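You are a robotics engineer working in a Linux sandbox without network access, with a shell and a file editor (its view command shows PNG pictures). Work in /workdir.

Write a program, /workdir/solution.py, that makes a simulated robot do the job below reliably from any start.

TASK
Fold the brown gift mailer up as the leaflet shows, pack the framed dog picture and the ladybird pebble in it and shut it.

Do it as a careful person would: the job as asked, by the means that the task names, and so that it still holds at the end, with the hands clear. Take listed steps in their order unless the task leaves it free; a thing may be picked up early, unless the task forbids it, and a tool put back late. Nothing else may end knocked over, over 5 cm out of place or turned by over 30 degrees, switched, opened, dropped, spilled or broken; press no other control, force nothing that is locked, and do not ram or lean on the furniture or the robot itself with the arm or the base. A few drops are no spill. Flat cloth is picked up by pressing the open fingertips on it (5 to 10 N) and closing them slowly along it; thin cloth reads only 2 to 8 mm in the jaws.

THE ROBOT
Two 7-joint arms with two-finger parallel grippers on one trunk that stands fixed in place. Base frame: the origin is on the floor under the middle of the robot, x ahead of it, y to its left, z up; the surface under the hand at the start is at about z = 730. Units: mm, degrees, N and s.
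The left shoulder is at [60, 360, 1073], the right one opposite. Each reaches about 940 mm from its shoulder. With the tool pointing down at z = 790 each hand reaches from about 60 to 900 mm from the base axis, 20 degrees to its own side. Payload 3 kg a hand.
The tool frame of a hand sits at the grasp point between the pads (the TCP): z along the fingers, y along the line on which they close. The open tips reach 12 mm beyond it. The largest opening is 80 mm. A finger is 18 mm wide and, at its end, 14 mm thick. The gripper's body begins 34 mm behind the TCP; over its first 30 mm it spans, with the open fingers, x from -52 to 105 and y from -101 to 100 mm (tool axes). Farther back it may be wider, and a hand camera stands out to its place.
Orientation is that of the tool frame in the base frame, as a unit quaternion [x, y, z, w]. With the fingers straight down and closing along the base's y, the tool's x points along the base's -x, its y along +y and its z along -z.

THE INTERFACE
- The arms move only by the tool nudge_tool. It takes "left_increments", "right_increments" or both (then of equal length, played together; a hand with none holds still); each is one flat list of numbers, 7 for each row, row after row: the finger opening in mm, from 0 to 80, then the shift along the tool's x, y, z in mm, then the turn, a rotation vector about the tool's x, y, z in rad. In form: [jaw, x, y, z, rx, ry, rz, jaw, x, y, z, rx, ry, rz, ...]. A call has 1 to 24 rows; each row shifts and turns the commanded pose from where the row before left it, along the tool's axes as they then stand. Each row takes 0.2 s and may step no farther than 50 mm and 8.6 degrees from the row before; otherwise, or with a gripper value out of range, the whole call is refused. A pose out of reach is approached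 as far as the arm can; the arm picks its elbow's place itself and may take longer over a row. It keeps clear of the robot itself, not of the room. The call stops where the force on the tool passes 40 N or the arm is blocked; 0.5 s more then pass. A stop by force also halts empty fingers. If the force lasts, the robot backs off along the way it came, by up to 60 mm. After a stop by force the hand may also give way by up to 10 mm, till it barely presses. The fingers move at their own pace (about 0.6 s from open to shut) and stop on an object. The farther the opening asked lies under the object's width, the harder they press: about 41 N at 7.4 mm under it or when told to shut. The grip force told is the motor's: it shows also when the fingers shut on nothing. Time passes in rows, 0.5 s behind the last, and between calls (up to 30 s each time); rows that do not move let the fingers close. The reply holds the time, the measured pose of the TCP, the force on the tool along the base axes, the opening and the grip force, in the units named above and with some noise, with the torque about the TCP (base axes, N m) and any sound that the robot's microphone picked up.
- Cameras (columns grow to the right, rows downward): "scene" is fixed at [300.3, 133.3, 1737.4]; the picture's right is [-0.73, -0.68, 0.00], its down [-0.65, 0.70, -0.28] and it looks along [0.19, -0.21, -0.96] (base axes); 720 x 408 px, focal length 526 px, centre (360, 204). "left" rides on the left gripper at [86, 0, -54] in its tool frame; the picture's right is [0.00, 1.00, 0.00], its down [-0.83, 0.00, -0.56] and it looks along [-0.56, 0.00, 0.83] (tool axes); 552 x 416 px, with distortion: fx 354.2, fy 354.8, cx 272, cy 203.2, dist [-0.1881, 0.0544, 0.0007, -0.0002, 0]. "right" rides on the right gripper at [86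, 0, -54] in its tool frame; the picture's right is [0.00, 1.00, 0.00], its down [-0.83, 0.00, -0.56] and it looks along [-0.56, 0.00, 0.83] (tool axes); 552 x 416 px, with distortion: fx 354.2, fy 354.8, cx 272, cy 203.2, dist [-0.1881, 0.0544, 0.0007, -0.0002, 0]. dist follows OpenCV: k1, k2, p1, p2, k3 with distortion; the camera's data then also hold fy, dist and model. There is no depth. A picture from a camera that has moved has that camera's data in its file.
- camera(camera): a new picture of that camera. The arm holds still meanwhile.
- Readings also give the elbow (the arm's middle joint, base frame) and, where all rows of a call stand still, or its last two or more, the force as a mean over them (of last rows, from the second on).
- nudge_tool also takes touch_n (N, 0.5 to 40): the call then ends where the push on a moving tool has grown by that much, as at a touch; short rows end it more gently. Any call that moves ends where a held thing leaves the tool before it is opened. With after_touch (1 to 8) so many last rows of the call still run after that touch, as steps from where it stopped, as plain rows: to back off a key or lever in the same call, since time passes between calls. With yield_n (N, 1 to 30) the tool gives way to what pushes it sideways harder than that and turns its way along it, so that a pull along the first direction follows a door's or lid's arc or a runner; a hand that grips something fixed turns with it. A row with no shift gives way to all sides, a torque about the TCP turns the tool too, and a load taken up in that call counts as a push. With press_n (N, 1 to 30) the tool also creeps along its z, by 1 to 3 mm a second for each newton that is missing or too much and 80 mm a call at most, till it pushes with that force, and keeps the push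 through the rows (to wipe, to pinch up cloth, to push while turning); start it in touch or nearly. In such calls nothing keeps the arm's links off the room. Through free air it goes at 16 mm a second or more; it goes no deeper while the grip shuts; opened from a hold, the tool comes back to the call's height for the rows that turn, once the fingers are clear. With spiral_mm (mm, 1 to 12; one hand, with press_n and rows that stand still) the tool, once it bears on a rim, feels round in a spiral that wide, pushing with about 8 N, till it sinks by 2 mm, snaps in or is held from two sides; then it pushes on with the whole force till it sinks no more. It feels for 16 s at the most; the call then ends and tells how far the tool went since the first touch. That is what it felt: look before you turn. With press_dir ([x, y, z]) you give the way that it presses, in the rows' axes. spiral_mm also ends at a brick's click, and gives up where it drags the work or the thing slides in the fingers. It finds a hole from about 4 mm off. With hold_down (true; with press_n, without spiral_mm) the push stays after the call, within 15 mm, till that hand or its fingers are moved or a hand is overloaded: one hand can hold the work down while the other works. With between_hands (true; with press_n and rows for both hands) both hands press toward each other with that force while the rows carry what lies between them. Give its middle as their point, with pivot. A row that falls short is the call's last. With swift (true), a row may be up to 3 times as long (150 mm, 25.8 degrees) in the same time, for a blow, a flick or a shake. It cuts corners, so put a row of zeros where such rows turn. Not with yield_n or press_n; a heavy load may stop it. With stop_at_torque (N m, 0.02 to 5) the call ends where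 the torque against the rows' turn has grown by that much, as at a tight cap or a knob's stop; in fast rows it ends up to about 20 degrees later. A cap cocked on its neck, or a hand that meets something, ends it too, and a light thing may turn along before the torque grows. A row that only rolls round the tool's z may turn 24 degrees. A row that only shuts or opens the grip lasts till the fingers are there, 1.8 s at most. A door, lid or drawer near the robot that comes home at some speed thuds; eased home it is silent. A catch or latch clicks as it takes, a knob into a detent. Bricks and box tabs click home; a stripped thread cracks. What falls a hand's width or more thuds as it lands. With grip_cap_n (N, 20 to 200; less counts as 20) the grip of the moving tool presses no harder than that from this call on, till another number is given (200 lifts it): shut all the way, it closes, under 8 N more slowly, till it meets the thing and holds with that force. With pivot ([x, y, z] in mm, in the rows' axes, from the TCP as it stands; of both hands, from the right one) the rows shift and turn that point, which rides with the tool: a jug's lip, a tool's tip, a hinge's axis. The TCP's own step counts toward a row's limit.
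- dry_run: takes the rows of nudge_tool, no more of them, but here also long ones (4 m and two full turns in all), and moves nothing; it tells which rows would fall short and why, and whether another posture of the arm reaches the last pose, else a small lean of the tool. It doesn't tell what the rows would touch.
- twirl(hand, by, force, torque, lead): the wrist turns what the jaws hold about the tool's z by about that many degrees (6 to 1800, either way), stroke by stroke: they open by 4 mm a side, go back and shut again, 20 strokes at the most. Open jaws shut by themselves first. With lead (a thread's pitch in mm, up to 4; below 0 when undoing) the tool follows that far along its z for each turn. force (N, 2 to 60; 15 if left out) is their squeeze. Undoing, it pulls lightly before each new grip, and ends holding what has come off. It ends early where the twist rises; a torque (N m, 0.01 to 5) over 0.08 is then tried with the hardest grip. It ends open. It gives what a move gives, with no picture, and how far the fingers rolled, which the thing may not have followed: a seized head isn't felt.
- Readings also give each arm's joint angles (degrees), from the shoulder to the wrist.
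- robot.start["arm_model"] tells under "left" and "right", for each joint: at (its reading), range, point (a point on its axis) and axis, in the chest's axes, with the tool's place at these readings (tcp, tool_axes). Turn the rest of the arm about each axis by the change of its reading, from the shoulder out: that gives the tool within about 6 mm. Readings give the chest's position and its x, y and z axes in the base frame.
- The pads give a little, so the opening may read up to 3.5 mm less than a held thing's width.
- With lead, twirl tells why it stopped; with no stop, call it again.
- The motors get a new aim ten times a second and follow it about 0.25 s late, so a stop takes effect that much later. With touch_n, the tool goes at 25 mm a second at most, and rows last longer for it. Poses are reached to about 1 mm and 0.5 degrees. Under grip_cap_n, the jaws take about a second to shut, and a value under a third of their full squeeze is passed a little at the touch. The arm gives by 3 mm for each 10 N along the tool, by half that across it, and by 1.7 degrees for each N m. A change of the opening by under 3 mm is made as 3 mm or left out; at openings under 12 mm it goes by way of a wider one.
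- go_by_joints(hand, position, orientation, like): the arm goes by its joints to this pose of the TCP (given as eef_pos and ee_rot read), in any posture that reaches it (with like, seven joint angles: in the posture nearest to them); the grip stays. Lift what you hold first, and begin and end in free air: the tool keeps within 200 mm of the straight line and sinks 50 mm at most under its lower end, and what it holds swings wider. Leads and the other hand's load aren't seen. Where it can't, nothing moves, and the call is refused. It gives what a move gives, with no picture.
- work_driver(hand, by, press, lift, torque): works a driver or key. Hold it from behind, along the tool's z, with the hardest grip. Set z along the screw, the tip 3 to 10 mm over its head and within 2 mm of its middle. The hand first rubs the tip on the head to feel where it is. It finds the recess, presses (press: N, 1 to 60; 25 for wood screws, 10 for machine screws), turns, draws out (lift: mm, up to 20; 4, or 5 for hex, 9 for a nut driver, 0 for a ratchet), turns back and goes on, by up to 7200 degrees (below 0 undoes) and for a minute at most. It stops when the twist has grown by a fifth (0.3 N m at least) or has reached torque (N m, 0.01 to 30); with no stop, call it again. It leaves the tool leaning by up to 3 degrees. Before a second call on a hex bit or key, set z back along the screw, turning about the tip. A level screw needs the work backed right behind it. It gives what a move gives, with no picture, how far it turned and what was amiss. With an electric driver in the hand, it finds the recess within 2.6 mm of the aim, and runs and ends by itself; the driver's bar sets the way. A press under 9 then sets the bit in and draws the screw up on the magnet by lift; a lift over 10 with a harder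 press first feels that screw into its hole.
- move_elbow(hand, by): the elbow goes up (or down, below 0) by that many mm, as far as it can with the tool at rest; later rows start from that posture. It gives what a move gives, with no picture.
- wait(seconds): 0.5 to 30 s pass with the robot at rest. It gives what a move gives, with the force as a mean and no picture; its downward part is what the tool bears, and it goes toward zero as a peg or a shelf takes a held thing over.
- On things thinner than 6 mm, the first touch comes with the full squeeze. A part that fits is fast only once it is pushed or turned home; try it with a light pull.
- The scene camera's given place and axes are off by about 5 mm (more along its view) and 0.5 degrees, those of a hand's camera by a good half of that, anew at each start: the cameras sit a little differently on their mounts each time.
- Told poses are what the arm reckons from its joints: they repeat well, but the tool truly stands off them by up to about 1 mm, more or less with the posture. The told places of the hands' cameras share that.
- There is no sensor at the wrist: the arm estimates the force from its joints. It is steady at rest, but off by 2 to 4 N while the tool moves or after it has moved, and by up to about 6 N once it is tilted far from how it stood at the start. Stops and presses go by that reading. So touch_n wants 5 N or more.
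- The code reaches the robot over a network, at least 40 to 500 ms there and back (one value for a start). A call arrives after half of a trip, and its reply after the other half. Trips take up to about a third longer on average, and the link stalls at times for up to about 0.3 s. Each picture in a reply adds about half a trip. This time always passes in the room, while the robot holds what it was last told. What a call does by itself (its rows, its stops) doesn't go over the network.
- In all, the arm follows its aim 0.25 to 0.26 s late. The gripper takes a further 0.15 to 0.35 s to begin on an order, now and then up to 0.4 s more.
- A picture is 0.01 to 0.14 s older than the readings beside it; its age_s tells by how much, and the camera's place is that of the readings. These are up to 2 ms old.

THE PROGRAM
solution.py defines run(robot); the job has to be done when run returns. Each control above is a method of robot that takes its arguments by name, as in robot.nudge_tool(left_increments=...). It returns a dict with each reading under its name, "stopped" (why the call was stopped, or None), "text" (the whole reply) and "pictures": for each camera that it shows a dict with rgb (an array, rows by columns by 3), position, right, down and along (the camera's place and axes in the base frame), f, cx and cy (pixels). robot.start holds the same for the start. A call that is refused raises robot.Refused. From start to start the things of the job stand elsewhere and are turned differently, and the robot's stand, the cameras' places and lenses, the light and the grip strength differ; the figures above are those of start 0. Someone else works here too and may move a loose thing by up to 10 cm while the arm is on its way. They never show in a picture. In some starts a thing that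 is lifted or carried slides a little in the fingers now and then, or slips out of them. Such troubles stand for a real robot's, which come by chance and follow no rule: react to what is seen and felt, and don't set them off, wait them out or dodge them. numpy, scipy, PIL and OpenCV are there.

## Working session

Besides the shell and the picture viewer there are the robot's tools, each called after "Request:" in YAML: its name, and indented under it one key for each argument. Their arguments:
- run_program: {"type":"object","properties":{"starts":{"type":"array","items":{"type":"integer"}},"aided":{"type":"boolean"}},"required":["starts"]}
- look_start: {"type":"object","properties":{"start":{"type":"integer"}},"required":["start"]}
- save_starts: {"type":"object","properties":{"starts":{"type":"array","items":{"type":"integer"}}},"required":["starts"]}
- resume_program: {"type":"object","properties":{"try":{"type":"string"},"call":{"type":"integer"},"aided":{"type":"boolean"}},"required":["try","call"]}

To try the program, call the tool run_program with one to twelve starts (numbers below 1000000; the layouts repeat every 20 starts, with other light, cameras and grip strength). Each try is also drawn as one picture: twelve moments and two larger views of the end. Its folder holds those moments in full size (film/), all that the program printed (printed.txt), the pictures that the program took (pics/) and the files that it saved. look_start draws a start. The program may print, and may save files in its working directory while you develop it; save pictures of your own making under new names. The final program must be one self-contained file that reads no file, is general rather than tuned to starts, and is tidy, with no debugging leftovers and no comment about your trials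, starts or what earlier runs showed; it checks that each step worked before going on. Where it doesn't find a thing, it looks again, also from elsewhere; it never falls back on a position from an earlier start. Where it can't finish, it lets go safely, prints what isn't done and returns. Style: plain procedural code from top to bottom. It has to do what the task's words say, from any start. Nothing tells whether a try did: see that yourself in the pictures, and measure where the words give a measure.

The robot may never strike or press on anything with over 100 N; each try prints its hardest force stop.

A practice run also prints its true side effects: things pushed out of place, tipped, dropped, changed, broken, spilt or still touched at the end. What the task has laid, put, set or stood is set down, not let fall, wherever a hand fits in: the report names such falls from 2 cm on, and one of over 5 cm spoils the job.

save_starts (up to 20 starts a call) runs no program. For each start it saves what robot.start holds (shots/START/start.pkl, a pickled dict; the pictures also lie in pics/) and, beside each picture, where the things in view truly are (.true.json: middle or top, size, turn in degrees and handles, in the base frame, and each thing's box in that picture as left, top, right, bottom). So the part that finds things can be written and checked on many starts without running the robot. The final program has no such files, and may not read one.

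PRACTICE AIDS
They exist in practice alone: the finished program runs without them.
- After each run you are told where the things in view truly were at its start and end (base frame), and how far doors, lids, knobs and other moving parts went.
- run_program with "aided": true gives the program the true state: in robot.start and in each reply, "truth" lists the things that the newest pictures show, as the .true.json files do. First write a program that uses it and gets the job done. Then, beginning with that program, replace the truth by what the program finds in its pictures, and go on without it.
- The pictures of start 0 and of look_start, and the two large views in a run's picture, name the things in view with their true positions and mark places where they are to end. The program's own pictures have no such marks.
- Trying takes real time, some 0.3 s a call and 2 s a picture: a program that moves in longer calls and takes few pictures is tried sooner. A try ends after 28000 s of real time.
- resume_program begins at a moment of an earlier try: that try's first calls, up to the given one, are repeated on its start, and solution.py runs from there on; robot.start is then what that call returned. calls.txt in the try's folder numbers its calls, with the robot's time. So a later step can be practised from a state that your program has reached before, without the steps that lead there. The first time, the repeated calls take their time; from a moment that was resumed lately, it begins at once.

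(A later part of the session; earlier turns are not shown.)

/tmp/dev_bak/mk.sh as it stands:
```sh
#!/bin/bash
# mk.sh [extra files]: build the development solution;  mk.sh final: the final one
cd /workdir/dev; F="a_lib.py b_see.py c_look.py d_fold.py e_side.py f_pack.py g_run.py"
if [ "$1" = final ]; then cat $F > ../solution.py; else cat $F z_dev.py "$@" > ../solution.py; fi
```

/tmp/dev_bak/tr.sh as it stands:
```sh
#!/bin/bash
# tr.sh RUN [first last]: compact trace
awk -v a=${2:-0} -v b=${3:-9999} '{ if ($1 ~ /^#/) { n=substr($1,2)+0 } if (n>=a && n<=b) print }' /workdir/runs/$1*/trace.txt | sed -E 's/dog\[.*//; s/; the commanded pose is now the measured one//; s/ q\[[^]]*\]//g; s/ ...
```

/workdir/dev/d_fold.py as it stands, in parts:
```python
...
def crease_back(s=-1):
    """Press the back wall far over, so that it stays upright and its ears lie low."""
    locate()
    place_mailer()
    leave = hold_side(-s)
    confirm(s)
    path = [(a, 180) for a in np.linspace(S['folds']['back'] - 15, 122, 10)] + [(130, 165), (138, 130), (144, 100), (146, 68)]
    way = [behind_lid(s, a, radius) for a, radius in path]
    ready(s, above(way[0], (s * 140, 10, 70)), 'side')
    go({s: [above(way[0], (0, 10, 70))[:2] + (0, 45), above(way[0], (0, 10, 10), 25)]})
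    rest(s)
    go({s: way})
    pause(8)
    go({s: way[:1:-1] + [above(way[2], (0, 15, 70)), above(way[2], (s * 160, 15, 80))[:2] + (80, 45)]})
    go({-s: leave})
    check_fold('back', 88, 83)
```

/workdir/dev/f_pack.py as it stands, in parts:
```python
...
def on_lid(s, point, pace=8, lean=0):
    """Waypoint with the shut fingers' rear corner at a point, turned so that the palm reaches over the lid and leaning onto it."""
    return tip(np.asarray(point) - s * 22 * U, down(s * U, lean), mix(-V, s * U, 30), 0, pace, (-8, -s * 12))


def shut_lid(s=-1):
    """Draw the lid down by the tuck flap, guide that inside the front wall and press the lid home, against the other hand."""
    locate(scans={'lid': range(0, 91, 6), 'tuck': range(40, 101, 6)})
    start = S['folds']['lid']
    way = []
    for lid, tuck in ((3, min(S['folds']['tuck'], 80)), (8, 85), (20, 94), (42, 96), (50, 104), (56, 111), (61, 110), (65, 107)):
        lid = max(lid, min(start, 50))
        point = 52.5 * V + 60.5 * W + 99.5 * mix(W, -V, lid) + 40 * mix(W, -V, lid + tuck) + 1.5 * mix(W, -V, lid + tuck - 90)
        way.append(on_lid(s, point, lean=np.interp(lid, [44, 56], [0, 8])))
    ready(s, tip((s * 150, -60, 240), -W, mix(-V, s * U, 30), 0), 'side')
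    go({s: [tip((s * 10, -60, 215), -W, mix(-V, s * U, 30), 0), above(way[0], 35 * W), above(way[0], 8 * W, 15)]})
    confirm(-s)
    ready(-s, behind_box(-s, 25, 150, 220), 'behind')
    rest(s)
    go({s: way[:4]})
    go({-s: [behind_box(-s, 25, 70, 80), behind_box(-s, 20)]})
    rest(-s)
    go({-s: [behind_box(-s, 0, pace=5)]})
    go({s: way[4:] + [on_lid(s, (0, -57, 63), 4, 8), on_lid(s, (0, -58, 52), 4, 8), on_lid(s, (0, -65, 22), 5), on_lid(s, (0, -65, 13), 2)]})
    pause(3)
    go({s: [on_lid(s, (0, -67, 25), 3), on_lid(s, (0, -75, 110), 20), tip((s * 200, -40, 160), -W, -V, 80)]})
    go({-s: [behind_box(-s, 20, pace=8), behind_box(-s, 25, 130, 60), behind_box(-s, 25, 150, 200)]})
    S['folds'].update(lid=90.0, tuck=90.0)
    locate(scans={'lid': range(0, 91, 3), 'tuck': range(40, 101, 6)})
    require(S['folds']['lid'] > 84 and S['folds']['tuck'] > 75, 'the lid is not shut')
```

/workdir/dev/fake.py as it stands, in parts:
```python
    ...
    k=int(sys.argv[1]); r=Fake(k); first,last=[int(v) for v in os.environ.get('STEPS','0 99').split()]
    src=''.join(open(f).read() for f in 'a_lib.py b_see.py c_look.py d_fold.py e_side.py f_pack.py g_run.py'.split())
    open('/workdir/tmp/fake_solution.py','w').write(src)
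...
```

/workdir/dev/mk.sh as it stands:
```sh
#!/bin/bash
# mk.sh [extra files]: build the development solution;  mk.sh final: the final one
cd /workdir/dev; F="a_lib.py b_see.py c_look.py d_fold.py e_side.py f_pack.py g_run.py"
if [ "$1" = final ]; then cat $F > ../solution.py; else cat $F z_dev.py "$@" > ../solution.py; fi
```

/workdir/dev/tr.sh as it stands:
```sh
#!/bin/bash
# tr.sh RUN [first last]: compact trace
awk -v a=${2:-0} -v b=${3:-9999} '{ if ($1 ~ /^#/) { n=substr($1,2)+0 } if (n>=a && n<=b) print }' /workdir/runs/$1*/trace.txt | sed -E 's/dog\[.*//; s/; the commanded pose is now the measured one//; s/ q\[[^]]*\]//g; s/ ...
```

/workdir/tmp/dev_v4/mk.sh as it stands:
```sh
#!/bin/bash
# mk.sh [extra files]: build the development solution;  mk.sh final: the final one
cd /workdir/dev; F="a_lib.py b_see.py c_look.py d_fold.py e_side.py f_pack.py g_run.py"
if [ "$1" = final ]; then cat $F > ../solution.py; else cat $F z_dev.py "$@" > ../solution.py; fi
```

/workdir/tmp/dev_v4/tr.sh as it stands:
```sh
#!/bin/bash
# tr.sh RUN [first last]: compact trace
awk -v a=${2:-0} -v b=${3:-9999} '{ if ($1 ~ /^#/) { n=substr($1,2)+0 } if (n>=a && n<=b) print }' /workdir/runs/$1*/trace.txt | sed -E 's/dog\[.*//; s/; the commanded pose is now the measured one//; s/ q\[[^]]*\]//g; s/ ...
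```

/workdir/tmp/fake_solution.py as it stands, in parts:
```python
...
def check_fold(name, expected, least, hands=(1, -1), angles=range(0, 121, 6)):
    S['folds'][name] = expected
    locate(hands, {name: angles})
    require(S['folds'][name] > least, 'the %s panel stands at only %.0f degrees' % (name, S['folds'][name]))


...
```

```bash
cd /workdir/dev; W=260 DROP='s/fold_ears:[0-9]+>//;s/fold_side:[0-9]+>//' ./tr.sh 064_start106 | grep -v 'retire\|go_by\| cam ' | grep 'crease_back\|fit\|==\|raise_side\|back_ear\|click'
```

```text
== 5 crease the back wall from call 0
   fit 0.82 [465.5   2.4 -89.3] front=75 back=76 
#5 t191 crease_back:918>hold_side:865  |r tip[179.6 -0.3 3.4] F[ 0 -1 8] o59.6 g0  || T[466.   2. 732.] y-90.0 t0 back=76 front=76 
#6 t193 crease_back:918>hold_side:866>bear_down:210>push:204  |r tip[179.6 -0.3 3.2] F[ 2 -5 22] o59.6 g0  || T[466.   2. 732.] y-90.0 t0 back=76 front=76 
   fit 0.70 [465.5   2.1 -89.3] front=76 back=76 
#10 t199 crease_back:923  |l tip[-42.7 157.9 168.3] F[ 2 0 -1] o0.0 g26  || T[466.   2. 732.] y-90.0 t0 back=76 front=76 
#11 t205 crease_back:925  |l tip[-41.9 -35.6 87.6] F[2 1 1] o0.0 g27  || T[466.   2. 731.] y-90.0 t0 back=135 front=76 lid=6 
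#12 t206 crease_back:925  |l tip[-40.3 4.6 43.1] F[ 2 -6 13] o0.0 g27  || T[467.   2. 731.] y-90.0 t0 back=141 front=76 Lbackear=-8 lid=14 Rbackear=-8 
#13 t215 wait crease_back:926>pause:226   || T[467.   2. 731.] y-90.0 t0 back=144 front=76 Lbackear=-16 lid=10 Rbackear=-16 
#14 t220 crease_back:927  |l tip[-41.7 109.1 174.4] F[ 1 -1 -1] o0.0 g26  || T[464.   3. 732.] y-89.0 t0 back=85 front=76 Lbackear=-5 lid=4 Rbackear=-5 
#15 t222 crease_back:927  |l tip[-200.7 124.5 253.2] F[1 0 0] o79.4 g0  || T[464.   3. 732.] y-89.0 t0 back=85 front=76 Lbackear=-5 lid=4 Rbackear=-5 
#16 t224 crease_back:928  |r tip[181. -0.3 81.1] F[-3 1 -1] o60.1 g0  || T[464.   3. 732.] y-89.0 t0 back=84 front=76 Lbackear=-5 lid=4 Rbackear=-5 
   fit 0.78 [464.    2.5 -88.7] front=75 back=84 lid=5 
== 6 fold the right ears from call 21
   fit 0.77 [464.2   2.6 -88.7] front=75 back=84 lid=4 
   fit 0.76 [464.4   2.3 -88.7] front=75 back=84 lid=5 
   fit 0.70 [464.7   4.  -88.2] front=89 back=81 lid=4 
#39 t262 fold_back_ear:985  |r tip[153.3 41.7 24.7] F[-1 0 1] o70.0 g0  || T[464.   4. 732.] y-89.0 t0 back=81 front=89 Lbackear=-4 Rbackear=-4 Rfrontear=91 
#40 t265 fold_back_ear:987  |r tip[83.3 1.4 19.3] F[ 1 0 -1] o14.3 g0  || T[464.   4. 732.] y-89.0 t0 back=87 front=89 Lbackear=-4 Rbackear=99 Rfrontear=97 
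#41 t269 wait fold_back_ear:988>pause:226   || T[464.   4. 732.] y-89.0 t0 back=87 front=89 Lbackear=-4 Rbackear=99 Rfrontear=97 
#42 t270 fold_back_ear:989  |r tip[192.8 -9.5 89.1] F[-2 1 1] o14.3 g0  || T[464.   4. 732.] y-89.0 t0 back=85 front=89 Lbackear=-4 Rbackear=55 
#43 t274 fold_back_ear:992  |r tip[192.5 34.9 40.2] F[0 0 0] o79.6 g0  || T[464.   4. 732.] y-89.0 t0 back=85 front=89 Lbackear=-4 Rbackear=55 Rfrontear=91 
#44 t278 fold_back_ear:994  |r tip[100.9 42.7 32.2] F[-1 -2 -1] o79.6 g0  || T[465.   4. 731.] y-88.0 t0 back=68 front=88 lid=3 Rbackear=163 Rfrontear=91 
#45 t282 wait fold_back_ear:995>pause:226   || T[465.   4. 731.] y-89.0 t0 back=68 front=88 lid=3 Rbackear=163 Rfrontear=91 
#46 t284 fold_back_ear:996  |r tip[190.8 -10.2 149. ] F[-1 2 0] o79.6 g0  || T[465.   4. 732.] y-89.0 t0 back=68 front=88 Lbackear=-4 lid=3 Rfrontear=91 
   fit 0.49 [464.3   4.  -88.2] front=76 back=83 lid=4 Rfrontear=92 Rbackear=92 
   fit 0.78 [464.3   4.  -88.2] front=76 back=69 Rfrontear=92 Rbackear=92 
   fit 0.78 [464.3   4.  -88.2] front=76 back=69 Rfrontear=92 Rbackear=92 
== 7 fold the left ears from call 52
   fit 0.77 [464.3   4.  -88.2] front=76 back=69 Rfrontear=92 Rbackear=92 
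   fit 0.69 [464.1   4.  -88.3] front=77 back=69 lid=3 Rfrontear=92 Rbackear=92 
   fit 0.73 [464.2   3.4 -87.7] front=89 back=70 Rfrontear=92 Rbackear=92 
#70 t326 fold_back_ear:985  |l tip[-153.5 42.9 20.1] F[2 2 2] o70.0 g0  || T[466.   3. 732.] y-89.0 t0 back=70 front=89 Lbackear=-4 Lfrontear=95 Rbackear=94 Rfrontear=91 
#71 t329 fold_back_ear:987  |l tip[-83.5 5.3 24.4] F[ 1 3 -1] o14.5 g1  || T[465.   4. 732.] y-88.0 t0 back=85 front=88 Lbackear=98 Lfrontear=97 Rbackear=94 Rfrontear=91 
#72 t333 wait fold_back_ear:988>pause:226   || T[465.   4. 732.] y-88.0 t0 back=85 front=88 Lbackear=98 Lfrontear=97 Rbackear=94 Rfrontear=91 
#73 t335 fold_back_ear:989  |l tip[-193.1 -5.6 93.7] F[3 0 1] o14.5 g0  || T[465.   4. 732.] y-88.0 t0 back=84 front=88 Lbackear=54 Rbackear=94 Rfrontear=91 
#74 t339 fold_back_ear:992  |l tip[-193.5 36.5 40.2] F[1 1 0] o79.6 g0  || T[465.   4. 732.] y-88.0 t0 back=84 front=88 Lbackear=54 Lfrontear=95 Rbackear=94 Rfrontear=91 
#75 t342 fold_back_ear:994  |l tip[-100. 42.2 32.2] F[2 0 0] o79.4 g0  || T[466.   3. 732.] y-88.0 t0 back=72 front=88 Lbackear=162 Lfrontear=95 Rbackear=94 Rfrontear=91 
#76 t346 wait fold_back_ear:995>pause:226   || T[466.   3. 732.] y-88.0 t0 back=71 front=88 Lbackear=161 Lfrontear=95 Rbackear=94 Rfrontear=91 
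#77 t348 fold_back_ear:996  |l tip[-189.8 -10.8 149.1] F[1 1 0] o79.6 g0  || T[466.   3. 732.] y-88.0 t0 back=70 front=88 Lfrontear=95 lid=3 Rbackear=94 Rfrontear=91 
   fit 0.83 [465.1   3.1 -88. ] front=77 back=71 Rfrontear=92 Rbackear=92 Lfrontear=92 Lbackear=92 
   fit 0.82 [465.1   3.1 -88. ] front=77 back=71 Rfrontear=92 Rbackear=92 Lfrontear=92 Lbackear=92 
== 8 lock the left side from call 83
   fit 0.81 [465.1   3.1 -87.9] front=77 back=71 Rfrontear=92 Rbackear=92 Lfrontear=92 Lbackear=92 
   fit 0.79 [464.9   2.9 -88. ] front=78 back=71 Rfrontear=92 Rbackear=92 Lfrontear=92 Lbackear=92 
   fit 0.77 [465.4   2.6 -87.3] front=89 back=72 Rfrontear=92 Rbackear=92 Lfrontear=92 Lbackear=92 
#97 t376 raise_side:1043  |r tip[ 52.9 -53.8 99.9] F[-2 1 1] o2.9 g20 |l tip[-187.3 -13.4 43.7] F[2 1 0] o79.6 g0  || T[458.   2. 758.] y-88.0 t30 back=72 front=58 Lbackear=92 Lfrontear=95 Rbackear=94 Rfrontear=91 
#98 t378 raise_side:1045  |l tip[-162.2 -14.2 33.4] F[2 1 0] o79.6 g0  || T[458.   2. 758.] y-88.0 t30 back=72 front=58 Lbackear=92 Lfrontear=95 Rbackear=94 Rfrontear=91 
#99 t379 raise_side:1046  |r tip[ 52.9 -53.4 56.3] F[0 1 1] o2.9 g20  || T[465.   3. 736.] y-88.0 t5 back=72 front=84 Lbackear=92 Lfrontear=95 Linner=3 Louter=7 Ltop=3 Rbackear=94 Rfrontear=91 
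#100 t380 raise_side:1047>feel:196  |r tip[ 53.2 -53. 47.8] F[-1 0 1] o2.9 g20 STOP row 5 (right hand): the force on the tool changed by as much as was asked; the commanded pose now lies on the row's line, as far  || T[466.   3. 732.] y-88.0 t0 back=72 front=8
#101 t382 raise_side:1049  |r tip[ 53. -52.6 47.7] F[ 0 -1 12] o2.9 g20  || T[466.   3. 732.] y-88.0 t0 back=72 front=88 Lbackear=92 Lfrontear=95 Linner=4 Louter=9 Ltop=4 Rbackear=94 Rfrontear=91 
#102 t385 raise_side:1051  |l tip[-78.4 -14. 114.8] F[0 1 0] o20.7 g0  || T[467.   2. 732.] y-88.0 t0 front=88 Lbackear=92 Lfrontear=95 Linner=7 Louter=82 Ltop=8 lid=3 Rbackear=94 Rfrontear=91 
#103 t389 wait raise_side:1052>pause:226   || T[467.   2. 732.] y-88.0 t0 front=88 Lbackear=92 Lfrontear=95 Linner=6 Louter=82 Ltop=7 lid=3 Rbackear=94 Rfrontear=91 
#104 t391 raise_side:1053  |l tip[-181.8 -14.4 73.4] F[3 1 0] o65.8 g0  || T[467.   3. 732.] y-88.0 t0 back=72 front=88 Lbackear=92 Lfrontear=95 Louter=43 Rbackear=94 Rfrontear=91 
#105 t392 raise_side:1054  |l tip[-202.8 -14.2 182.3] F[1 0 1] o79.9 g0  || T[467.   3. 732.] y-88.0 t0 back=72 front=88 Lbackear=92 Lfrontear=95 lid=3 Rbackear=94 Rfrontear=91 
   fit 0.71 [466.5   4.2 -87.5] front=87 back=85 lid=5 Rfrontear=92 Rbackear=92 Lfrontear=92 Lbackear=92 Louter=46 
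   fit 0.57 [465.7   2.6 -87.4] front=89 back=83 lid=7 Rfrontear=92 Rbackear=92 Lfrontear=92 Lbackear=92 Louter=31 
#118 t432 close_side:1078  |l tip[-80.1 -0.2 15.5] F[-3 -3 15] o9.9 g4  heard: click || T[467.   4. 731.] y-88.0 t0 back=88 front=88 Lbackear=89 Lfrontear=90 Linner=90 Louter=90 Ltop=90 Rbackear=93 Rfrontear=91 
== 9 lock the right side from call 120
   fit 0.83 [465.9   3.2 -87.2] Rfrontear=92 Rbackear=92 
   fit 0.77 [466.9   2.9 -87.5] Rfrontear=92 Rbackear=92 
   fit 0.76 [467.5   3.4 -87. ] Rfrontear=92 Rbackear=92 
#136 t461 raise_side:1043  |r tip[186.7 -13.5 43.3] F[ 1 0 -1] o80.1 g0 |l tip[-53.7 -53. 80.2] F[2 1 0] o2.9 g21  || T[467.   4. 771.] y-87.0 t0 back=88 front=89 Lbackear=89 Lfrontear=89 Linner=90 Louter=90 Ltop=89 Rbackear=93 Rfrontear=91 
#137 t462 raise_side:1045  |r tip[161.7 -14.5 34. ] F[0 0 0] o80.1 g0  || T[466.   4. 771.] y-87.0 t0 back=88 front=89 Lbackear=89 Lfrontear=89 Linner=90 Louter=90 Ltop=89 Rbackear=93 Rfrontear=91 
#138 t463 raise_side:1046  |l tip[-54.3 -53.5 55.8] F[2 1 0] o2.9 g21  || T[466.   4. 747.] y-87.0 t0 back=88 front=89 Lbackear=89 Lfrontear=89 Linner=90 Louter=90 Ltop=89 Rbackear=93 Rfrontear=91 Router=4 
#139 t465 raise_side:1047>feel:196  |l tip[-53.5 -53.3 40.2] F[1 1 0] o2.9 g21 STOP row 8 (left hand): the force on the tool changed by as much as was asked; the commanded pose now lies on the row's line, as far a || T[466.   4. 732.] y-87.0 t0 front=89 Lbacke
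#140 t466 raise_side:1049  |l tip[-53.5 -53.2 40.2] F[ 0 -1 12] o2.9 g20  || T[467.   3. 732.] y-87.0 t0 front=89 Lbackear=89 Lfrontear=89 Linner=90 Louter=90 Ltop=89 Rbackear=93 Rfrontear=91 Rinner=4 Router=8 Rtop=4 
#141 t470 raise_side:1051  |r tip[ 79. -14.4 115.6] F[0 1 1] o19.8 g0  || T[467.   4. 732.] y-87.0 t0 front=89 Lbackear=89 Lfrontear=89 Linner=90 Louter=90 Ltop=89 Rfrontear=91 Rinner=6 Router=82 Rtop=7 
#142 t473 wait raise_side:1052>pause:226   || T[467.   3. 732.] y-87.0 t0 front=89 Lbackear=89 Lfrontear=89 Linner=90 Louter=90 Ltop=89 Rfrontear=91 Rinner=6 Router=82 Rtop=7 
#143 t476 raise_side:1053  |r tip[182. -14.4 73. ] F[-1 -1 0] o66.0 g0  || T[467.   3. 732.] y-87.0 t1 back=88 front=89 Lbackear=89 Lfrontear=89 Linner=90 Louter=90 Ltop=89 Rfrontear=91 Router=43 
#144 t477 raise_side:1054  |r tip[202. -14.7 182.5] F[-1 0 0] o79.9 g0  || T[467.   3. 732.] y-87.0 t1 back=88 front=89 Lbackear=89 Lfrontear=89 Linner=90 Louter=90 Ltop=89 Rfrontear=91 
   fit 0.75 [467.1   3.2 -86.9] Rfrontear=92 Rbackear=92 Router=45 
#155 t509 close_side:1078  |r tip[79.8 -0.5 15.9] F[ 2 -4 12] o10.1 g3  heard: click || T[468.   3. 731.] y-87.0 t0 back=89 front=88 Lbackear=89 Lfrontear=89 Linner=90 Louter=90 Ltop=89 Rbackear=90 Rfrontear=90 Rinner=90 Router=90 Rtop=89 
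```

```bash
cd /workdir/dev; python3 - <<'EOF'
def sub(f,a,b):
    t=open(f).read(); assert t.count(a)==1,(f,a,t.count(a)); open(f,'w').write(t.replace(a,b))
sub('d_fold.py',"check_fold('back', 88, 83)","check_fold('back', 86, 81)")
sub('f_pack.py',"(61, 110), (65, 107)):","(61, 110), (64, 107)):")
sub('f_pack.py',"on_lid(s, point, lean=np.interp(lid, [44, 56], [0, 8]))","on_lid(s, point, np.interp(lid, [56, 61], [8, 3]), np.interp(lid, [44, 56], [0, 8]))")
sub('f_pack.py',"on_lid(s, (0, -57, 63), 4, 8)","on_lid(s, (0, -57, 64.5), 4, 8)")
EOF
cat /workdir/tmp/jumps.py; python3 /workdir/tmp/jumps.py $(ls /workdir/runs | grep '^05[0-9]\|^06' ) 2>&1 | cut -c1-220 | tail -40
```

```text
import re,sys,glob,numpy as np
for run in sorted(sum([glob.glob('/workdir/runs/%s*'%a) for a in sys.argv[1:]],[])):
    try: L=open(run+'/trace.txt').read().split('\n')
    except: continue
    last={}
    for l in L:
        if not l.startswith('#'): continue
        w=l.split(); where=next((x for x in w[1:5] if ':' in x),'')
        cur={}
        m=re.search(r'T\[([^\]]*)\] y(-?[\d.]+)',l)
        if m: cur['box']=[float(x) for x in m.group(1).split()][:2]+[float(m.group(2))]
        for k in ('dog','pebble'):
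            m=re.search(k+r'\[([^\]]*)\]/(-?\d+)',l)
            if m: cur[k]=[float(x) for x in m.group(1).split(',')][:2]+[float(m.group(2))]
        for k,v in cur.items():
            if k in last and np.hypot(v[0]-last[k][0],v[1]-last[k][1])>12:
                if not(k=='box' and 'place_mailer' in where) and not (k!='box' and ('put_down' in where or 'lower_into' in where)) and not 'raise_back' in where:
                    print(run.split('/')[-1],w[0],where[:60],k,last[k],'->',v)
            last[k]=v
054_start2 #24 set_aside:624 pebble [507.0, 359.0, -99.0] -> [479.0, 429.0, 10.0]
054_start2 #256 pack:1022 dog [425.0, -394.0, 179.0] -> [439.0, -160.0, 178.0]
054_start2 #258 pack:1026 dog [439.0, -160.0, 178.0] -> [444.0, -20.0, 178.0]
054_start2 #272 pack:1022 pebble [479.0, 431.0, 9.0] -> [436.0, 160.0, 10.0]
054_start2 #274 pack:1026 pebble [436.0, 160.0, 10.0] -> [433.0, 27.0, 11.0]
054_start4 #13 set_aside:624 dog [569.0, -216.0, -160.0] -> [526.0, -395.0, -180.0]
054_start4 #24 set_aside:624 pebble [595.0, 335.0, -106.0] -> [527.0, 395.0, 14.0]
054_start4 #241 pack:1022 dog [525.0, -395.0, 180.0] -> [442.0, -163.0, 180.0]
054_start4 #243 pack:1026 dog [441.0, -163.0, 180.0] -> [443.0, -22.0, 180.0]
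054_start4 #257 pack:1022 pebble [528.0, 396.0, 13.0] -> [432.0, 157.0, 12.0]
054_start4 #259 pack:1026 pebble [432.0, 157.0, 12.0] -> [431.0, 25.0, 12.0]
054_start8 #13 set_aside:624 dog [473.0, -279.0, -119.0] -> [420.0, -395.0, -179.0]
054_start8 #24 set_aside:624 pebble [493.0, 337.0, -86.0] -> [424.0, 395.0, 7.0]
054_start8 #257 pack:1022 dog [420.0, -396.0, -179.0] -> [445.0, -159.0, -179.0]
054_start8 #259 pack:1026 dog [445.0, -159.0, -179.0] -> [442.0, -19.0, -179.0]
054_start8 #273 pack:1022 pebble [424.0, 394.0, 7.0] -> [432.0, 162.0, 15.0]
054_start8 #275 pack:1026 pebble [432.0, 161.0, 15.0] -> [436.0, 29.0, 15.0]
058_start101 #98 let_go:1278 box [438.0, 3.0, -91.0] -> [419.0, 18.0, -89.0]
058_start105 #271 pack:1136>lower_into_box:1093 box [444.0, -2.0, -92.0] -> [449.0, 92.0, -94.0]
058_start105 #273 pack:1140 dog [418.0, -21.0, -2.0] -> [410.0, -241.0, -2.0]
058_start109 #249 pack:1134>fetch:1121>pick:630 dog [420.0, -395.0, 0.0] -> [434.0, -458.0, 39.0]
058_start115 #327 let_go:1278 box [443.0, -1.0, -92.0] -> [438.0, -15.0, -97.0]
058_start115 #327 let_go:1278 dog [442.0, -26.0, -178.0] -> [435.0, -39.0, 177.0]
058_start115 #327 let_go:1278 pebble [434.0, 27.0, -5.0] -> [431.0, 14.0, -10.0]
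058_start115 #339 shut_lid:1246 box [437.0, -15.0, -97.0] -> [451.0, -20.0, -99.0]
058_start115 #339 shut_lid:1246 dog [435.0, -40.0, 177.0] -> [447.0, -45.0, 175.0]
058_start115 #339 shut_lid:1246 pebble [431.0, 13.0, -9.0] -> [445.0, 9.0, -12.0]
058_start115 #341 shut_lid:1249 box [452.0, -20.0, -99.0] -> [436.0, -16.0, -98.0]
058_start115 #341 shut_lid:1249 dog [448.0, -45.0, 175.0] -> [433.0, -42.0, 177.0]
058_start115 #341 shut_lid:1249 pebble [446.0, 9.0, -12.0] -> [429.0, 13.0, -11.0]
063_start105 #381 shut_lid:1287 box [438.0, -2.0, -89.0] -> [451.0, 6.0, -90.0]
063_start105 #381 shut_lid:1287 pebble [429.0, 24.0, -2.0] -> [440.0, 30.0, -5.0]
063_start105 #397 shut_lid:1283 box [468.0, 6.0, -92.0] -> [482.0, 8.0, -88.0]
063_start105 #397 shut_lid:1283 dog [465.0, -19.0, -3.0] -> [480.0, -17.0, 1.0]
063_start105 #397 shut_lid:1283 pebble [456.0, 31.0, -7.0] -> [469.0, 33.0, -4.0]
063_start105 #399 shut_lid:1286 box [483.0, 9.0, -88.0] -> [466.0, 8.0, -88.0]
063_start105 #399 shut_lid:1286 dog [481.0, -16.0, 1.0] -> [464.0, -17.0, 1.0]
063_start105 #399 shut_lid:1286 pebble [470.0, 33.0, -4.0] -> [453.0, 33.0, -4.0]
063_start112 #21 set_aside:708>pick:658 pebble [524.0, 272.0, -81.0] -> [573.0, 312.0, -74.0]
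063_start112 #22 set_aside:708>pick:660 pebble [573.0, 312.0, -74.0] -> [598.0, 332.0, -73.0]
```

```bash
cd /workdir/dev; ./mk.sh; python3 -c "import ast;ast.parse(open('../solution.py').read())"
```

```text
(no output)
```

Request:
run_program:
  starts: [113,116,117,118,119,102,104,108,111,120]
  aided: true

```text
start 113: the program ran to its end; ended at 968 s after 421 calls; force stops 1, the hardest at 40 N; side effects: none; picture: runs/065_start113/film.png
truly, at the start (base frame, mm): brown gift mailer middle [452.0, -41.0, 731.0], turned -94.0 degrees; framed dog picture middle [523.0, -290.0, 738.0], turned -141.0 degrees; brown gift mailer inside top [456.0, -41.0, 733.0], turned -94.0 degrees; ladybird pebble middle [536.0, 242.0, 740.0], turned -96.0 degrees; brown gift mailer left inner wall middle [465.0, 136.0, 731.0], turned to -0.0 degrees (shut 90.0, open 0.0); brown gift mailer left wall top middle [463.0, 104.0, 731.0], turned to -0.0 degrees (shut 90.0, open 0.0); brown gift mailer left back ear middle [539.0, 55.0, 731.0], turned to 0.0 degrees (shut 90.0, open 0.0); brown gift mailer left outer wall middle [460.0, 72.0, 731.0], turned to -0.0 degrees (shut 90.0, open 0.0); brown gift mailer right inner wall middle [438.0, -218.0, 731.0], turned to -0.0 degrees (shut 90.0, open 0.0); brown gift mailer right wall top middle [441.0, -187.0, 731.0], turned to -0.0 degrees (shut 90.0, open 0.0); brown gift mailer left lid wing middle [619.0, 40.0, 731.0], turned to 0.0 degrees (shut 90.0, open 0.0); brown gift mailer right outer wall middle [443.0, -154.0, 731.0], turned to -0.0 degrees (shut 90.0, open 0.0); brown gift mailer right back ear middle [523.0, -149.0, 731.0], turned to 0.0 degrees (shut 90.0, open 0.0); brown gift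 mailer left front ear middle [380.0, 67.0, 731.0], turned to -0.0 degrees (shut 90.0, open 0.0); brown gift mailer back wall middle [533.0, -47.0, 731.0], turned to -0.0 degrees (shut 90.0, open 0.0); brown gift mailer right front ear middle [365.0, -137.0, 731.0], turned to -0.0 degrees (shut 90.0, open 0.0)
truly, at the end (base frame, mm): brown gift mailer right wall top middle [440.0, -77.0, 791.0], turned to 89.1 degrees (shut 90.0, open 0.0); brown gift mailer left wall top middle [436.0, 84.0, 791.0], turned to 88.3 degrees (shut 90.0, open 0.0); brown gift mailer right lid wing middle [441.0, -67.0, 768.0], turned to 95.3 degrees (shut 90.0, open 0.0); brown gift mailer left lid wing middle [437.0, 73.0, 768.0], turned to 95.3 degrees (shut 90.0, open 0.0); brown gift mailer right outer wall middle [440.0, -80.0, 761.0], turned to 89.5 degrees (shut 90.0, open 0.0); brown gift mailer left outer wall middle [435.0, 87.0, 761.0], turned to 89.5 degrees (shut 90.0, open 0.0); brown gift mailer left inner wall middle [436.0, 80.0, 762.0], turned to 91.0 degrees (shut 90.0, open 0.0); brown gift mailer right inner wall middle [440.0, -73.0, 762.0], turned to 90.2 degrees (shut 90.0, open 0.0); brown gift mailer lid middle [438.0, 3.0, 789.0], turned to 90.2 degrees (shut 90.0, open 0.0); brown gift mailer back wall middle [489.0, 5.0, 761.0], turned to 91.0 degrees (shut 90.0, open 0.0); brown gift mailer front wall middle [386.0, 2.0, 761.0], turned to 89.4 degrees (shut 90.0, open 0.0); yellow painted t-shirt middle [744.0, 358.0, 759.0], its own corners (two of the hem, then the upper outer ends) [[667.0, 355.0, 731.0], [739.0, 363.0, 731.0], [795.0, 261.0, 731.0], [691.0, 436.0, 731.0]], the middle of its top edge [830.0, 337.0, 735.0], 21% lying open
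truly, parts that move: brown gift mailer left inner wall turns from 90 (shut) to 0 (open) degrees: -0 at the start, -0 to 106.5 on the way, 91 at the end; brown gift mailer left wall top turns from 90 (shut) to 0 (open) degrees: -0 at the start, -0 to 98.5 on the way, 88.3 at the end; brown gift mailer left back ear turns from 90 (shut) to 0 (open) degrees: 0 at the start, -18 to 161.4 on the way, 89.5 at the end; brown gift mailer left outer wall turns from 90 (shut) to 0 (open) degrees: -0 at the start, -0 to 89.8 on the way, 89.5 at the end; brown gift mailer right inner wall turns from 90 (shut) to 0 (open) degrees: -0 at the start, -0.1 to 107.4 on the way, 90.2 at the end; brown gift mailer right wall top turns from 90 (shut) to 0 (open) degrees: -0 at the start, -0.5 to 99.4 on the way, 89.1 at the end; brown gift mailer left lid wing turns from 90 (shut) to 0 (open) degrees: 0 at the start, -0.3 to 164.4 on the way, 95.3 at the end; brown gift mailer right outer wall turns from 90 (shut) to 0 (open) degrees: -0 at the start, -2.3 to 90.4 on the way, 89.5 at the end
TROUBLE 2 move the pebble aside call 24 the pebble is not gripped squarely ['set_aside:718', 'pick:674']
TROUBLE 3 fold the front wall call 59 stopped in row 2 (right hand): the force on the tool passed its limit at 40 N (the readings are from after the stop); the commande ['fold_front:785']
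END t 965.3

start 116: the program ran to its end; ended at 846 s after 415 calls; force stops 1, the hardest at 40 N; side effects: none; picture: runs/065_start116/film.png
truly, at the start (base frame, mm): brown gift mailer middle [462.0, 6.0, 731.0], turned -97.0 degrees; framed dog picture middle [628.0, -216.0, 738.0], turned -30.0 degrees; brown gift mailer inside top [466.0, 5.0, 733.0], turned -97.0 degrees; ladybird pebble middle [614.0, 368.0, 740.0], turned -98.0 degrees; brown gift mailer right lid wing middle [611.0, -106.0, 731.0], turned to 0.0 degrees (shut 90.0, open 0.0); brown gift mailer right back ear middle [529.0, -106.0, 731.0], turned to 0.0 degrees (shut 90.0, open 0.0); teal painting smock middle [799.0, -267.0, 754.0], its own corners (two of the hem, then the upper outer ends) [[812.0, -171.0, 735.0], [887.0, -353.0, 733.0], [824.0, -310.0, 738.0], [744.0, -272.0, 733.0]], the middle of its top edge [865.0, -243.0, 731.0], 20% lying open; brown gift mailer right inner wall middle [441.0, -171.0, 731.0], turned to -0.0 degrees (shut 90.0, open 0.0); brown gift mailer right wall top middle [445.0, -139.0, 731.0], turned to -0.0 degrees (shut 90.0, open 0.0); brown gift mailer right outer wall middle [449.0, -107.0, 731.0], turned to -0.0 degrees (shut 90.0, open 0.0); brown gift mailer lid middle [622.0, -14.0, 731.0], turned to -0.0 degrees (shut 90.0, open 0.0); brown gift mailer left inner wall middle [483.0, 182.0, 731.0], turned to -0.0 degrees (shut 90.0, open 0.0); brown gift mailer tuck flap middle [697.0, -23.0, 731.0], turned to -0.0 degrees (shut 90.0, open 0.0); brown gift mailer back wall middle [543.0, -4.0, 731.0], turned to -0.0 degrees (shut 90.0, open 0.0); brown gift mailer left wall top middle [480.0, 150.0, 731.0], turned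 to -0.0 degrees (shut 90.0, open 0.0); brown gift mailer left back ear middle [554.0, 98.0, 731.0], turned to 0.0 degrees (shut 90.0, open 0.0)
truly, at the end (base frame, mm): brown gift mailer right wall top middle [436.0, -79.0, 791.0], turned to 90.4 degrees (shut 90.0, open 0.0); brown gift mailer left wall top middle [434.0, 81.0, 791.0], turned to 88.9 degrees (shut 90.0, open 0.0); brown gift mailer right outer wall middle [437.0, -82.0, 761.0], turned to 89.5 degrees (shut 90.0, open 0.0); brown gift mailer right lid wing middle [437.0, -69.0, 768.0], turned to 95.7 degrees (shut 90.0, open 0.0); brown gift mailer left lid wing middle [435.0, 72.0, 768.0], turned to 94.4 degrees (shut 90.0, open 0.0); brown gift mailer left outer wall middle [434.0, 85.0, 761.0], turned to 89.5 degrees (shut 90.0, open 0.0); brown gift mailer right inner wall middle [436.0, -75.0, 762.0], turned to 88.9 degrees (shut 90.0, open 0.0); brown gift mailer left inner wall middle [434.0, 78.0, 762.0], turned to 90.4 degrees (shut 90.0, open 0.0); brown gift mailer lid middle [436.0, 1.0, 789.0], turned to 90.2 degrees (shut 90.0, open 0.0); brown gift mailer tuck flap middle [386.0, 0.0, 762.0], turned to 89.4 degrees (shut 90.0, open 0.0); brown gift mailer back wall middle [486.0, 2.0, 761.0], turned to 91.0 degrees (shut 90.0, open 0.0); brown gift mailer front wall middle [383.0, 0.0, 761.0], turned to 89.4 degrees (shut 90.0, open 0.0)
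truly, parts that move: brown gift mailer right lid wing turns from 90 (shut) to 0 (open) degrees: 0 at the start, -9.1 to 166.3 on the way, 95.7 at the end; brown gift mailer right back ear turns from 90 (shut) to 0 (open) degrees: 0 at the start, -17.6 to 159.2 on the way, 89.5 at the end; brown gift mailer right inner wall turns from 90 (shut) to 0 (open) degrees: -0 at the start, -0 to 99.8 on the way, 88.9 at the end; brown gift mailer right wall top turns from 90 (shut) to 0 (open) degrees: -0 at the start, -0.5 to 98.9 on the way, 90.4 at the end; brown gift mailer right outer wall turns from 90 (shut) to 0 (open) degrees: -0 at the start, -3.1 to 90.4 on the way, 89.5 at the end; brown gift mailer lid turns from 90 (shut) to 0 (open) degrees: -0 at the start, -0 to 90.2 on the way, 90.2 at the end; brown gift mailer left inner wall turns from 90 (shut) to 0 (open) degrees: -0 at the start, -0 to 106.6 on the way, 90.4 at the end; brown gift mailer tuck flap turns from 90 (shut) to 0 (open) degrees: -0 at the start, -4.2 to 107.6 on the way, 89.4 at the end
TROUBLE 3 fold the front wall call 53 the front panel stands at only 0 degrees ['fold_front:790', 'check_fold:612']
TROUBLE 4 raise the back wall call 115 stopped in row 2 (right hand): the force on the tool passed its limit at 40 N (the readings are from after the stop); the commande ['raise_back:910']
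END t 845.0

start 117: the program ran to its end; ended at 996 s after 419 calls; force stops 1, the hardest at 40 N; side effects: none; picture: runs/065_start117/film.png
truly, at the start (base frame, mm): brown gift mailer middle [491.0, 106.0, 731.0], turned -144.0 degrees; framed dog picture middle [530.0, -228.0, 738.0], turned -3.0 degrees; brown gift mailer inside top [494.0, 103.0, 733.0], turned -144.0 degrees; ladybird pebble middle [577.0, 328.0, 740.0], turned -101.0 degrees; brown gift mailer left front ear middle [528.0, 230.0, 731.0], turned to -0.0 degrees (shut 90.0, open 0.0); brown gift mailer left inner wall middle [635.0, 210.0, 731.0], turned to -0.0 degrees (shut 90.0, open 0.0); brown gift mailer left wall top middle [609.0, 191.0, 731.0], turned to -0.0 degrees (shut 90.0, open 0.0); brown gift mailer left outer wall middle [583.0, 172.0, 731.0], turned to -0.0 degrees (shut 90.0, open 0.0); yellow painted t-shirt middle [746.0, 409.0, 762.0], its own corners (two of the hem, then the upper outer ends) [[667.0, 405.0, 731.0], [739.0, 413.0, 731.0], [795.0, 311.0, 731.0], [691.0, 486.0, 731.0]], the middle of its top edge [830.0, 387.0, 735.0], 20% lying open; brown gift mailer front wall middle [444.0, 171.0, 731.0], turned to 0.0 degrees (shut 90.0, open 0.0); brown gift mailer right back ear middle [455.0, -19.0, 731.0], turned to 0.0 degrees (shut 90.0, open 0.0); brown gift mailer right inner wall middle [347.0, 2.0, 731.0], turned to -0.0 degrees (shut 90.0, open 0.0); brown gift mailer right wall top middle [373.0, 21.0, 731.0], turned to -0.0 degrees (shut 90.0, open 0.0); brown gift mailer right outer wall middle [400.0, 40.0, 731.0], turned to -0.0 degrees (shut 90.0, open 0.0); brown gift mailer right lid wing middle [509.0, -79.0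, 731.0], turned to 0.0 degrees (shut 90.0, open 0.0); brown gift mailer left back ear middle [621.0, 101.0, 731.0], turned to 0.0 degrees (shut 90.0, open 0.0)
truly, at the end (base frame, mm): brown gift mailer right wall top middle [433.0, -80.0, 791.0], turned to 89.7 degrees (shut 90.0, open 0.0); brown gift mailer left wall top middle [437.0, 81.0, 791.0], turned to 87.8 degrees (shut 90.0, open 0.0); brown gift mailer right lid wing middle [434.0, -69.0, 768.0], turned to 95.8 degrees (shut 90.0, open 0.0); brown gift mailer right outer wall middle [433.0, -83.0, 761.0], turned to 89.5 degrees (shut 90.0, open 0.0); brown gift mailer left lid wing middle [437.0, 70.0, 768.0], turned to 95.5 degrees (shut 90.0, open 0.0); brown gift mailer left outer wall middle [437.0, 84.0, 761.0], turned to 89.5 degrees (shut 90.0, open 0.0); brown gift mailer right inner wall middle [433.0, -76.0, 762.0], turned to 89.6 degrees (shut 90.0, open 0.0); brown gift mailer left inner wall middle [436.0, 77.0, 762.0], turned to 91.5 degrees (shut 90.0, open 0.0); brown gift mailer lid middle [435.0, 0.0, 790.0], turned to 90.2 degrees (shut 90.0, open 0.0); brown gift mailer back wall middle [486.0, -1.0, 761.0], turned to 90.9 degrees (shut 90.0, open 0.0); brown gift mailer tuck flap middle [386.0, 2.0, 763.0], turned to 89.4 degrees (shut 90.0, open 0.0); brown gift mailer front wall middle [383.0, 2.0, 761.0], turned to 89.5 degrees (shut 90.0, open 0.0); teal painting smock middle [749.0, -317.0, 754.0], its own corners (two of the hem, then the upper outer ends) [[762.0, -221.0, 735.0], [837.0, -403.0, 733.0], [773.0, -360.0, 738.0], [694.0, -323.0, 733.0]], the middle of its top edge [815.0, -293.0, 731.0], 20% lying open
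truly, parts that move: brown gift mailer left front ear turns from 90 (shut) to 0 (open) degrees: -0 at the start, -0 to 164.4 on the way, 89.4 at the end; brown gift mailer left inner wall turns from 90 (shut) to 0 (open) degrees: -0 at the start, -0 to 109.3 on the way, 91.5 at the end; brown gift mailer left wall top turns from 90 (shut) to 0 (open) degrees: -0 at the start, -0 to 89.8 on the way, 87.8 at the end; brown gift mailer left outer wall turns from 90 (shut) to 0 (open) degrees: -0 at the start, -0 to 90.6 on the way, 89.5 at the end; brown gift mailer front wall turns from 90 (shut) to 0 (open) degrees: 0 at the start, 0 to 133.1 on the way, 89.5 at the end; brown gift mailer right back ear turns from 90 (shut) to 0 (open) degrees: 0 at the start, -16.8 to 159.8 on the way, 89.4 at the end; brown gift mailer right inner wall turns from 90 (shut) to 0 (open) degrees: -0 at the start, -0 to 108.2 on the way, 89.6 at the end; brown gift mailer right wall top turns from 90 (shut) to 0 (open) degrees: -0 at the start, -0.5 to 99.4 on the way, 89.7 at the end
TROUBLE 4 raise the back wall call 92 stopped in row 2 (right hand): the force on the tool passed its limit at 40 N (the readings are from after the stop); the commande ['raise_back:910']
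TROUBLE 11 pack the pebble call 296 the pebble is not gripped squarely ['pack:1183', 'fetch:1170', 'pick:674']
END t 993.5

start 118: the program ran to its end; ended at 792 s after 357 calls; force stops 2, the hardest at 45 N; side effects: none; picture: runs/065_start118/film.png
truly, at the start (base frame, mm): brown gift mailer middle [408.0, -5.0, 731.0], turned -72.0 degrees; framed dog picture middle [477.0, -253.0, 738.0], turned -109.0 degrees; brown gift mailer inside top [412.0, -3.0, 733.0], turned -72.0 degrees; ladybird pebble middle [483.0, 345.0, 740.0], turned -89.0 degrees; brown gift mailer right inner wall middle [462.0, -174.0, 731.0], turned to -0.0 degrees (shut 90.0, open 0.0); brown gift mailer right wall top middle [452.0, -144.0, 731.0], turned to -0.0 degrees (shut 90.0, open 0.0); brown gift mailer right back ear middle [515.0, -78.0, 731.0], turned to 0.0 degrees (shut 90.0, open 0.0); brown gift mailer right outer wall middle [442.0, -112.0, 731.0], turned to -0.0 degrees (shut 90.0, open 0.0); brown gift mailer right lid wing middle [590.0, -45.0, 731.0], turned to 0.0 degrees (shut 90.0, open 0.0); yellow painted t-shirt middle [696.0, 410.0, 762.0], its own corners (two of the hem, then the upper outer ends) [[617.0, 405.0, 731.0], [689.0, 414.0, 731.0], [745.0, 311.0, 731.0], [641.0, 486.0, 731.0]], the middle of its top edge [780.0, 387.0, 735.0], 20% lying open; brown gift mailer right front ear middle [363.0, -126.0, 731.0], turned to -0.0 degrees (shut 90.0, open 0.0); brown gift mailer back wall middle [486.0, 20.0, 731.0], turned to -0.0 degrees (shut 90.0, open 0.0); teal painting smock middle [699.0, -317.0, 754.0], its own corners (two of the hem, then the upper outer ends) [[712.0, -221.0, 735.0], [787.0, -403.0, 733.0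], [724.0, -360.0, 738.0], [644.0, -322.0, 733.0]], the middle of its top edge [765.0, -293.0, 731.0], 20% lying open; brown gift mailer lid middle [561.0, 44.0, 731.0], turned to -0.0 degrees (shut 90.0, open 0.0); brown gift mailer front wall middle [331.0, -29.0, 731.0], turned to 0.0 degrees (shut 90.0, open 0.0); brown gift mailer left lid wing middle [533.0, 133.0, 731.0], turned to 0.0 degrees (shut 90.0, open 0.0)
truly, at the end (base frame, mm): brown gift mailer middle [442.0, 5.0, 731.0], turned -89.0 degrees; framed dog picture middle [422.0, -396.0, 738.0], turned 179.0 degrees; brown gift mailer inside top [446.0, 5.0, 733.0], turned -89.0 degrees; ladybird pebble middle [423.0, 395.0, 740.0], turned -1.0 degrees; brown gift mailer tuck flap middle [501.0, 7.0, 916.0], turned to -3.3 degrees (shut 90.0, open 0.0); brown gift mailer right lid wing middle [499.0, -87.0, 841.0], turned to -0.8 degrees (shut 90.0, open 0.0); brown gift mailer right inner wall middle [445.0, -101.0, 801.0], turned to 8.2 degrees (shut 90.0, open 0.0); brown gift mailer lid middle [497.0, 7.0, 840.0], turned to -0.6 degrees (shut 90.0, open 0.0); brown gift mailer left lid wing middle [495.0, 100.0, 841.0], turned to 0.0 degrees (shut 90.0, open 0.0); brown gift mailer left wall top middle [441.0, 86.0, 791.0], turned to 88.4 degrees (shut 90.0, open 0.0); brown gift mailer left front ear middle [411.0, 85.0, 760.0], turned to 89.4 degrees (shut 90.0, open 0.0); brown gift mailer left inner wall middle [441.0, 82.0, 762.0], turned to 90.9 degrees (shut 90.0, open 0.0); brown gift mailer right wall top middle [445.0, -119.0, 775.0], turned to 74.6 degrees (shut 90.0, open 0.0); brown gift mailer left outer wall middle [440.0, 89.0, 761.0], turned to 89.5 degrees (shut 90.0, open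 0.0); brown gift mailer right front ear middle [415.0, -74.0, 760.0], turned to 92.4 degrees (shut 90.0, open 0.0); brown gift mailer right back ear middle [474.0, -73.0, 760.0], turned to 92.5 degrees (shut 90.0, open 0.0)
truly, parts that move: brown gift mailer right inner wall turns from 90 (shut) to 0 (open) degrees: -0 at the start, -0 to 133.2 on the way, 8.2 at the end; brown gift mailer right wall top turns from 90 (shut) to 0 (open) degrees: -0 at the start, -17.7 to 113.2 on the way, 74.6 at the end; brown gift mailer right back ear turns from 90 (shut) to 0 (open) degrees: 0 at the start, -16.7 to 163.1 on the way, 92.5 at the end; brown gift mailer right outer wall turns from 90 (shut) to 0 (open) degrees: -0 at the start, -2 to 90.5 on the way, 43.5 at the end; brown gift mailer right lid wing turns from 90 (shut) to 0 (open) degrees: 0 at the start, -0.8 to 0.1 on the way, -0.8 at the end; brown gift mailer right front ear turns from 90 (shut) to 0 (open) degrees: -0 at the start, -0 to 162.1 on the way, 92.4 at the end; brown gift mailer back wall turns from 90 (shut) to 0 (open) degrees: -0 at the start, -0.5 to 143.7 on the way, 88.7 at the end; brown gift mailer lid turns from 90 (shut) to 0 (open) degrees: -0 at the start, -1.2 to 11.6 on the way, -0.6 at the end
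TROUBLE 9 lock the right side call 265 the tab of the right side did not click into its slot ['fold_side:1097', 'close_side:1083']
TROUBLE 9 lock the right side call 288 stopped in row 16 (right hand): the force on the tool passed its limit at 43 N (the readings are from after the stop); the command ['fold_side:1097', 'close_side:1075']
TROUBLE 9 lock the right side call 319 the tab of the right side did not click into its slot ['fold_side:1097', 'close_side:1083']
TROUBLE 9 lock the right side call 352 stopped in row 16 (right hand): the force on the tool passed its limit at 45 N (the readings are from after the stop); the command ['fold_side:1097', 'close_side:1075']
GAVE UP

start 119: the program ran to its end; ended at 819 s after 412 calls; force stops 0; side effects: none; picture: runs/065_start119/film.png
truly, at the start (base frame, mm): brown gift mailer middle [431.0, 110.0, 731.0], turned -65.0 degrees; framed dog picture middle [512.0, -249.0, 738.0], turned 72.0 degrees; brown gift mailer inside top [434.0, 111.0, 733.0], turned -65.0 degrees; ladybird pebble middle [489.0, 352.0, 740.0], turned -119.0 degrees; brown gift mailer right inner wall middle [506.0, -51.0, 731.0], turned to -0.0 degrees (shut 90.0, open 0.0); yellow painted t-shirt middle [696.0, 410.0, 762.0], its own corners (two of the hem, then the upper outer ends) [[617.0, 405.0, 731.0], [689.0, 414.0, 731.0], [745.0, 311.0, 731.0], [641.0, 486.0, 731.0]], the middle of its top edge [780.0, 387.0, 735.0], 20% lying open; brown gift mailer right wall top middle [493.0, -22.0, 731.0], turned to -0.0 degrees (shut 90.0, open 0.0); brown gift mailer left lid wing middle [536.0, 262.0, 731.0], turned to 0.0 degrees (shut 90.0, open 0.0); teal painting smock middle [699.0, -317.0, 754.0],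 its own corners (two of the hem, then the upper outer ends) [[712.0, -221.0, 735.0], [787.0, -403.0, 733.0], [724.0, -360.0, 738.0], [644.0, -322.0, 733.0]], the middle of its top edge [765.0, -293.0, 731.0], 20% lying open; brown gift mailer right outer wall middle [479.0, 7.0, 731.0], turned to -0.0 degrees (shut 90.0, open 0.0); brown gift mailer right front ear middle [402.0, -17.0, 731.0], turned to -0.0 degrees (shut 90.0, open 0.0); brown gift mailer left back ear middle [459.0, 236.0, 731.0], turned to 0.0 degrees (shut 90.0, open 0.0); brown gift mailer right back ear middle [546.0, 51.0, 731.0], turned to 0.0 degrees (shut 90.0, open 0.0); brown gift mailer left inner wall middle [355.0, 271.0, 731.0], turned to -0.0 degrees (shut 90.0, open 0.0); brown gift mailer left wall top middle [369.0, 242.0, 731.0], turned to -0.0 degrees (shut 90.0, open 0.0); brown gift mailer tuck flap middle [644.0, 210.0, 731.0], turned to -0.0 degrees (shut 90.0, open 0.0)
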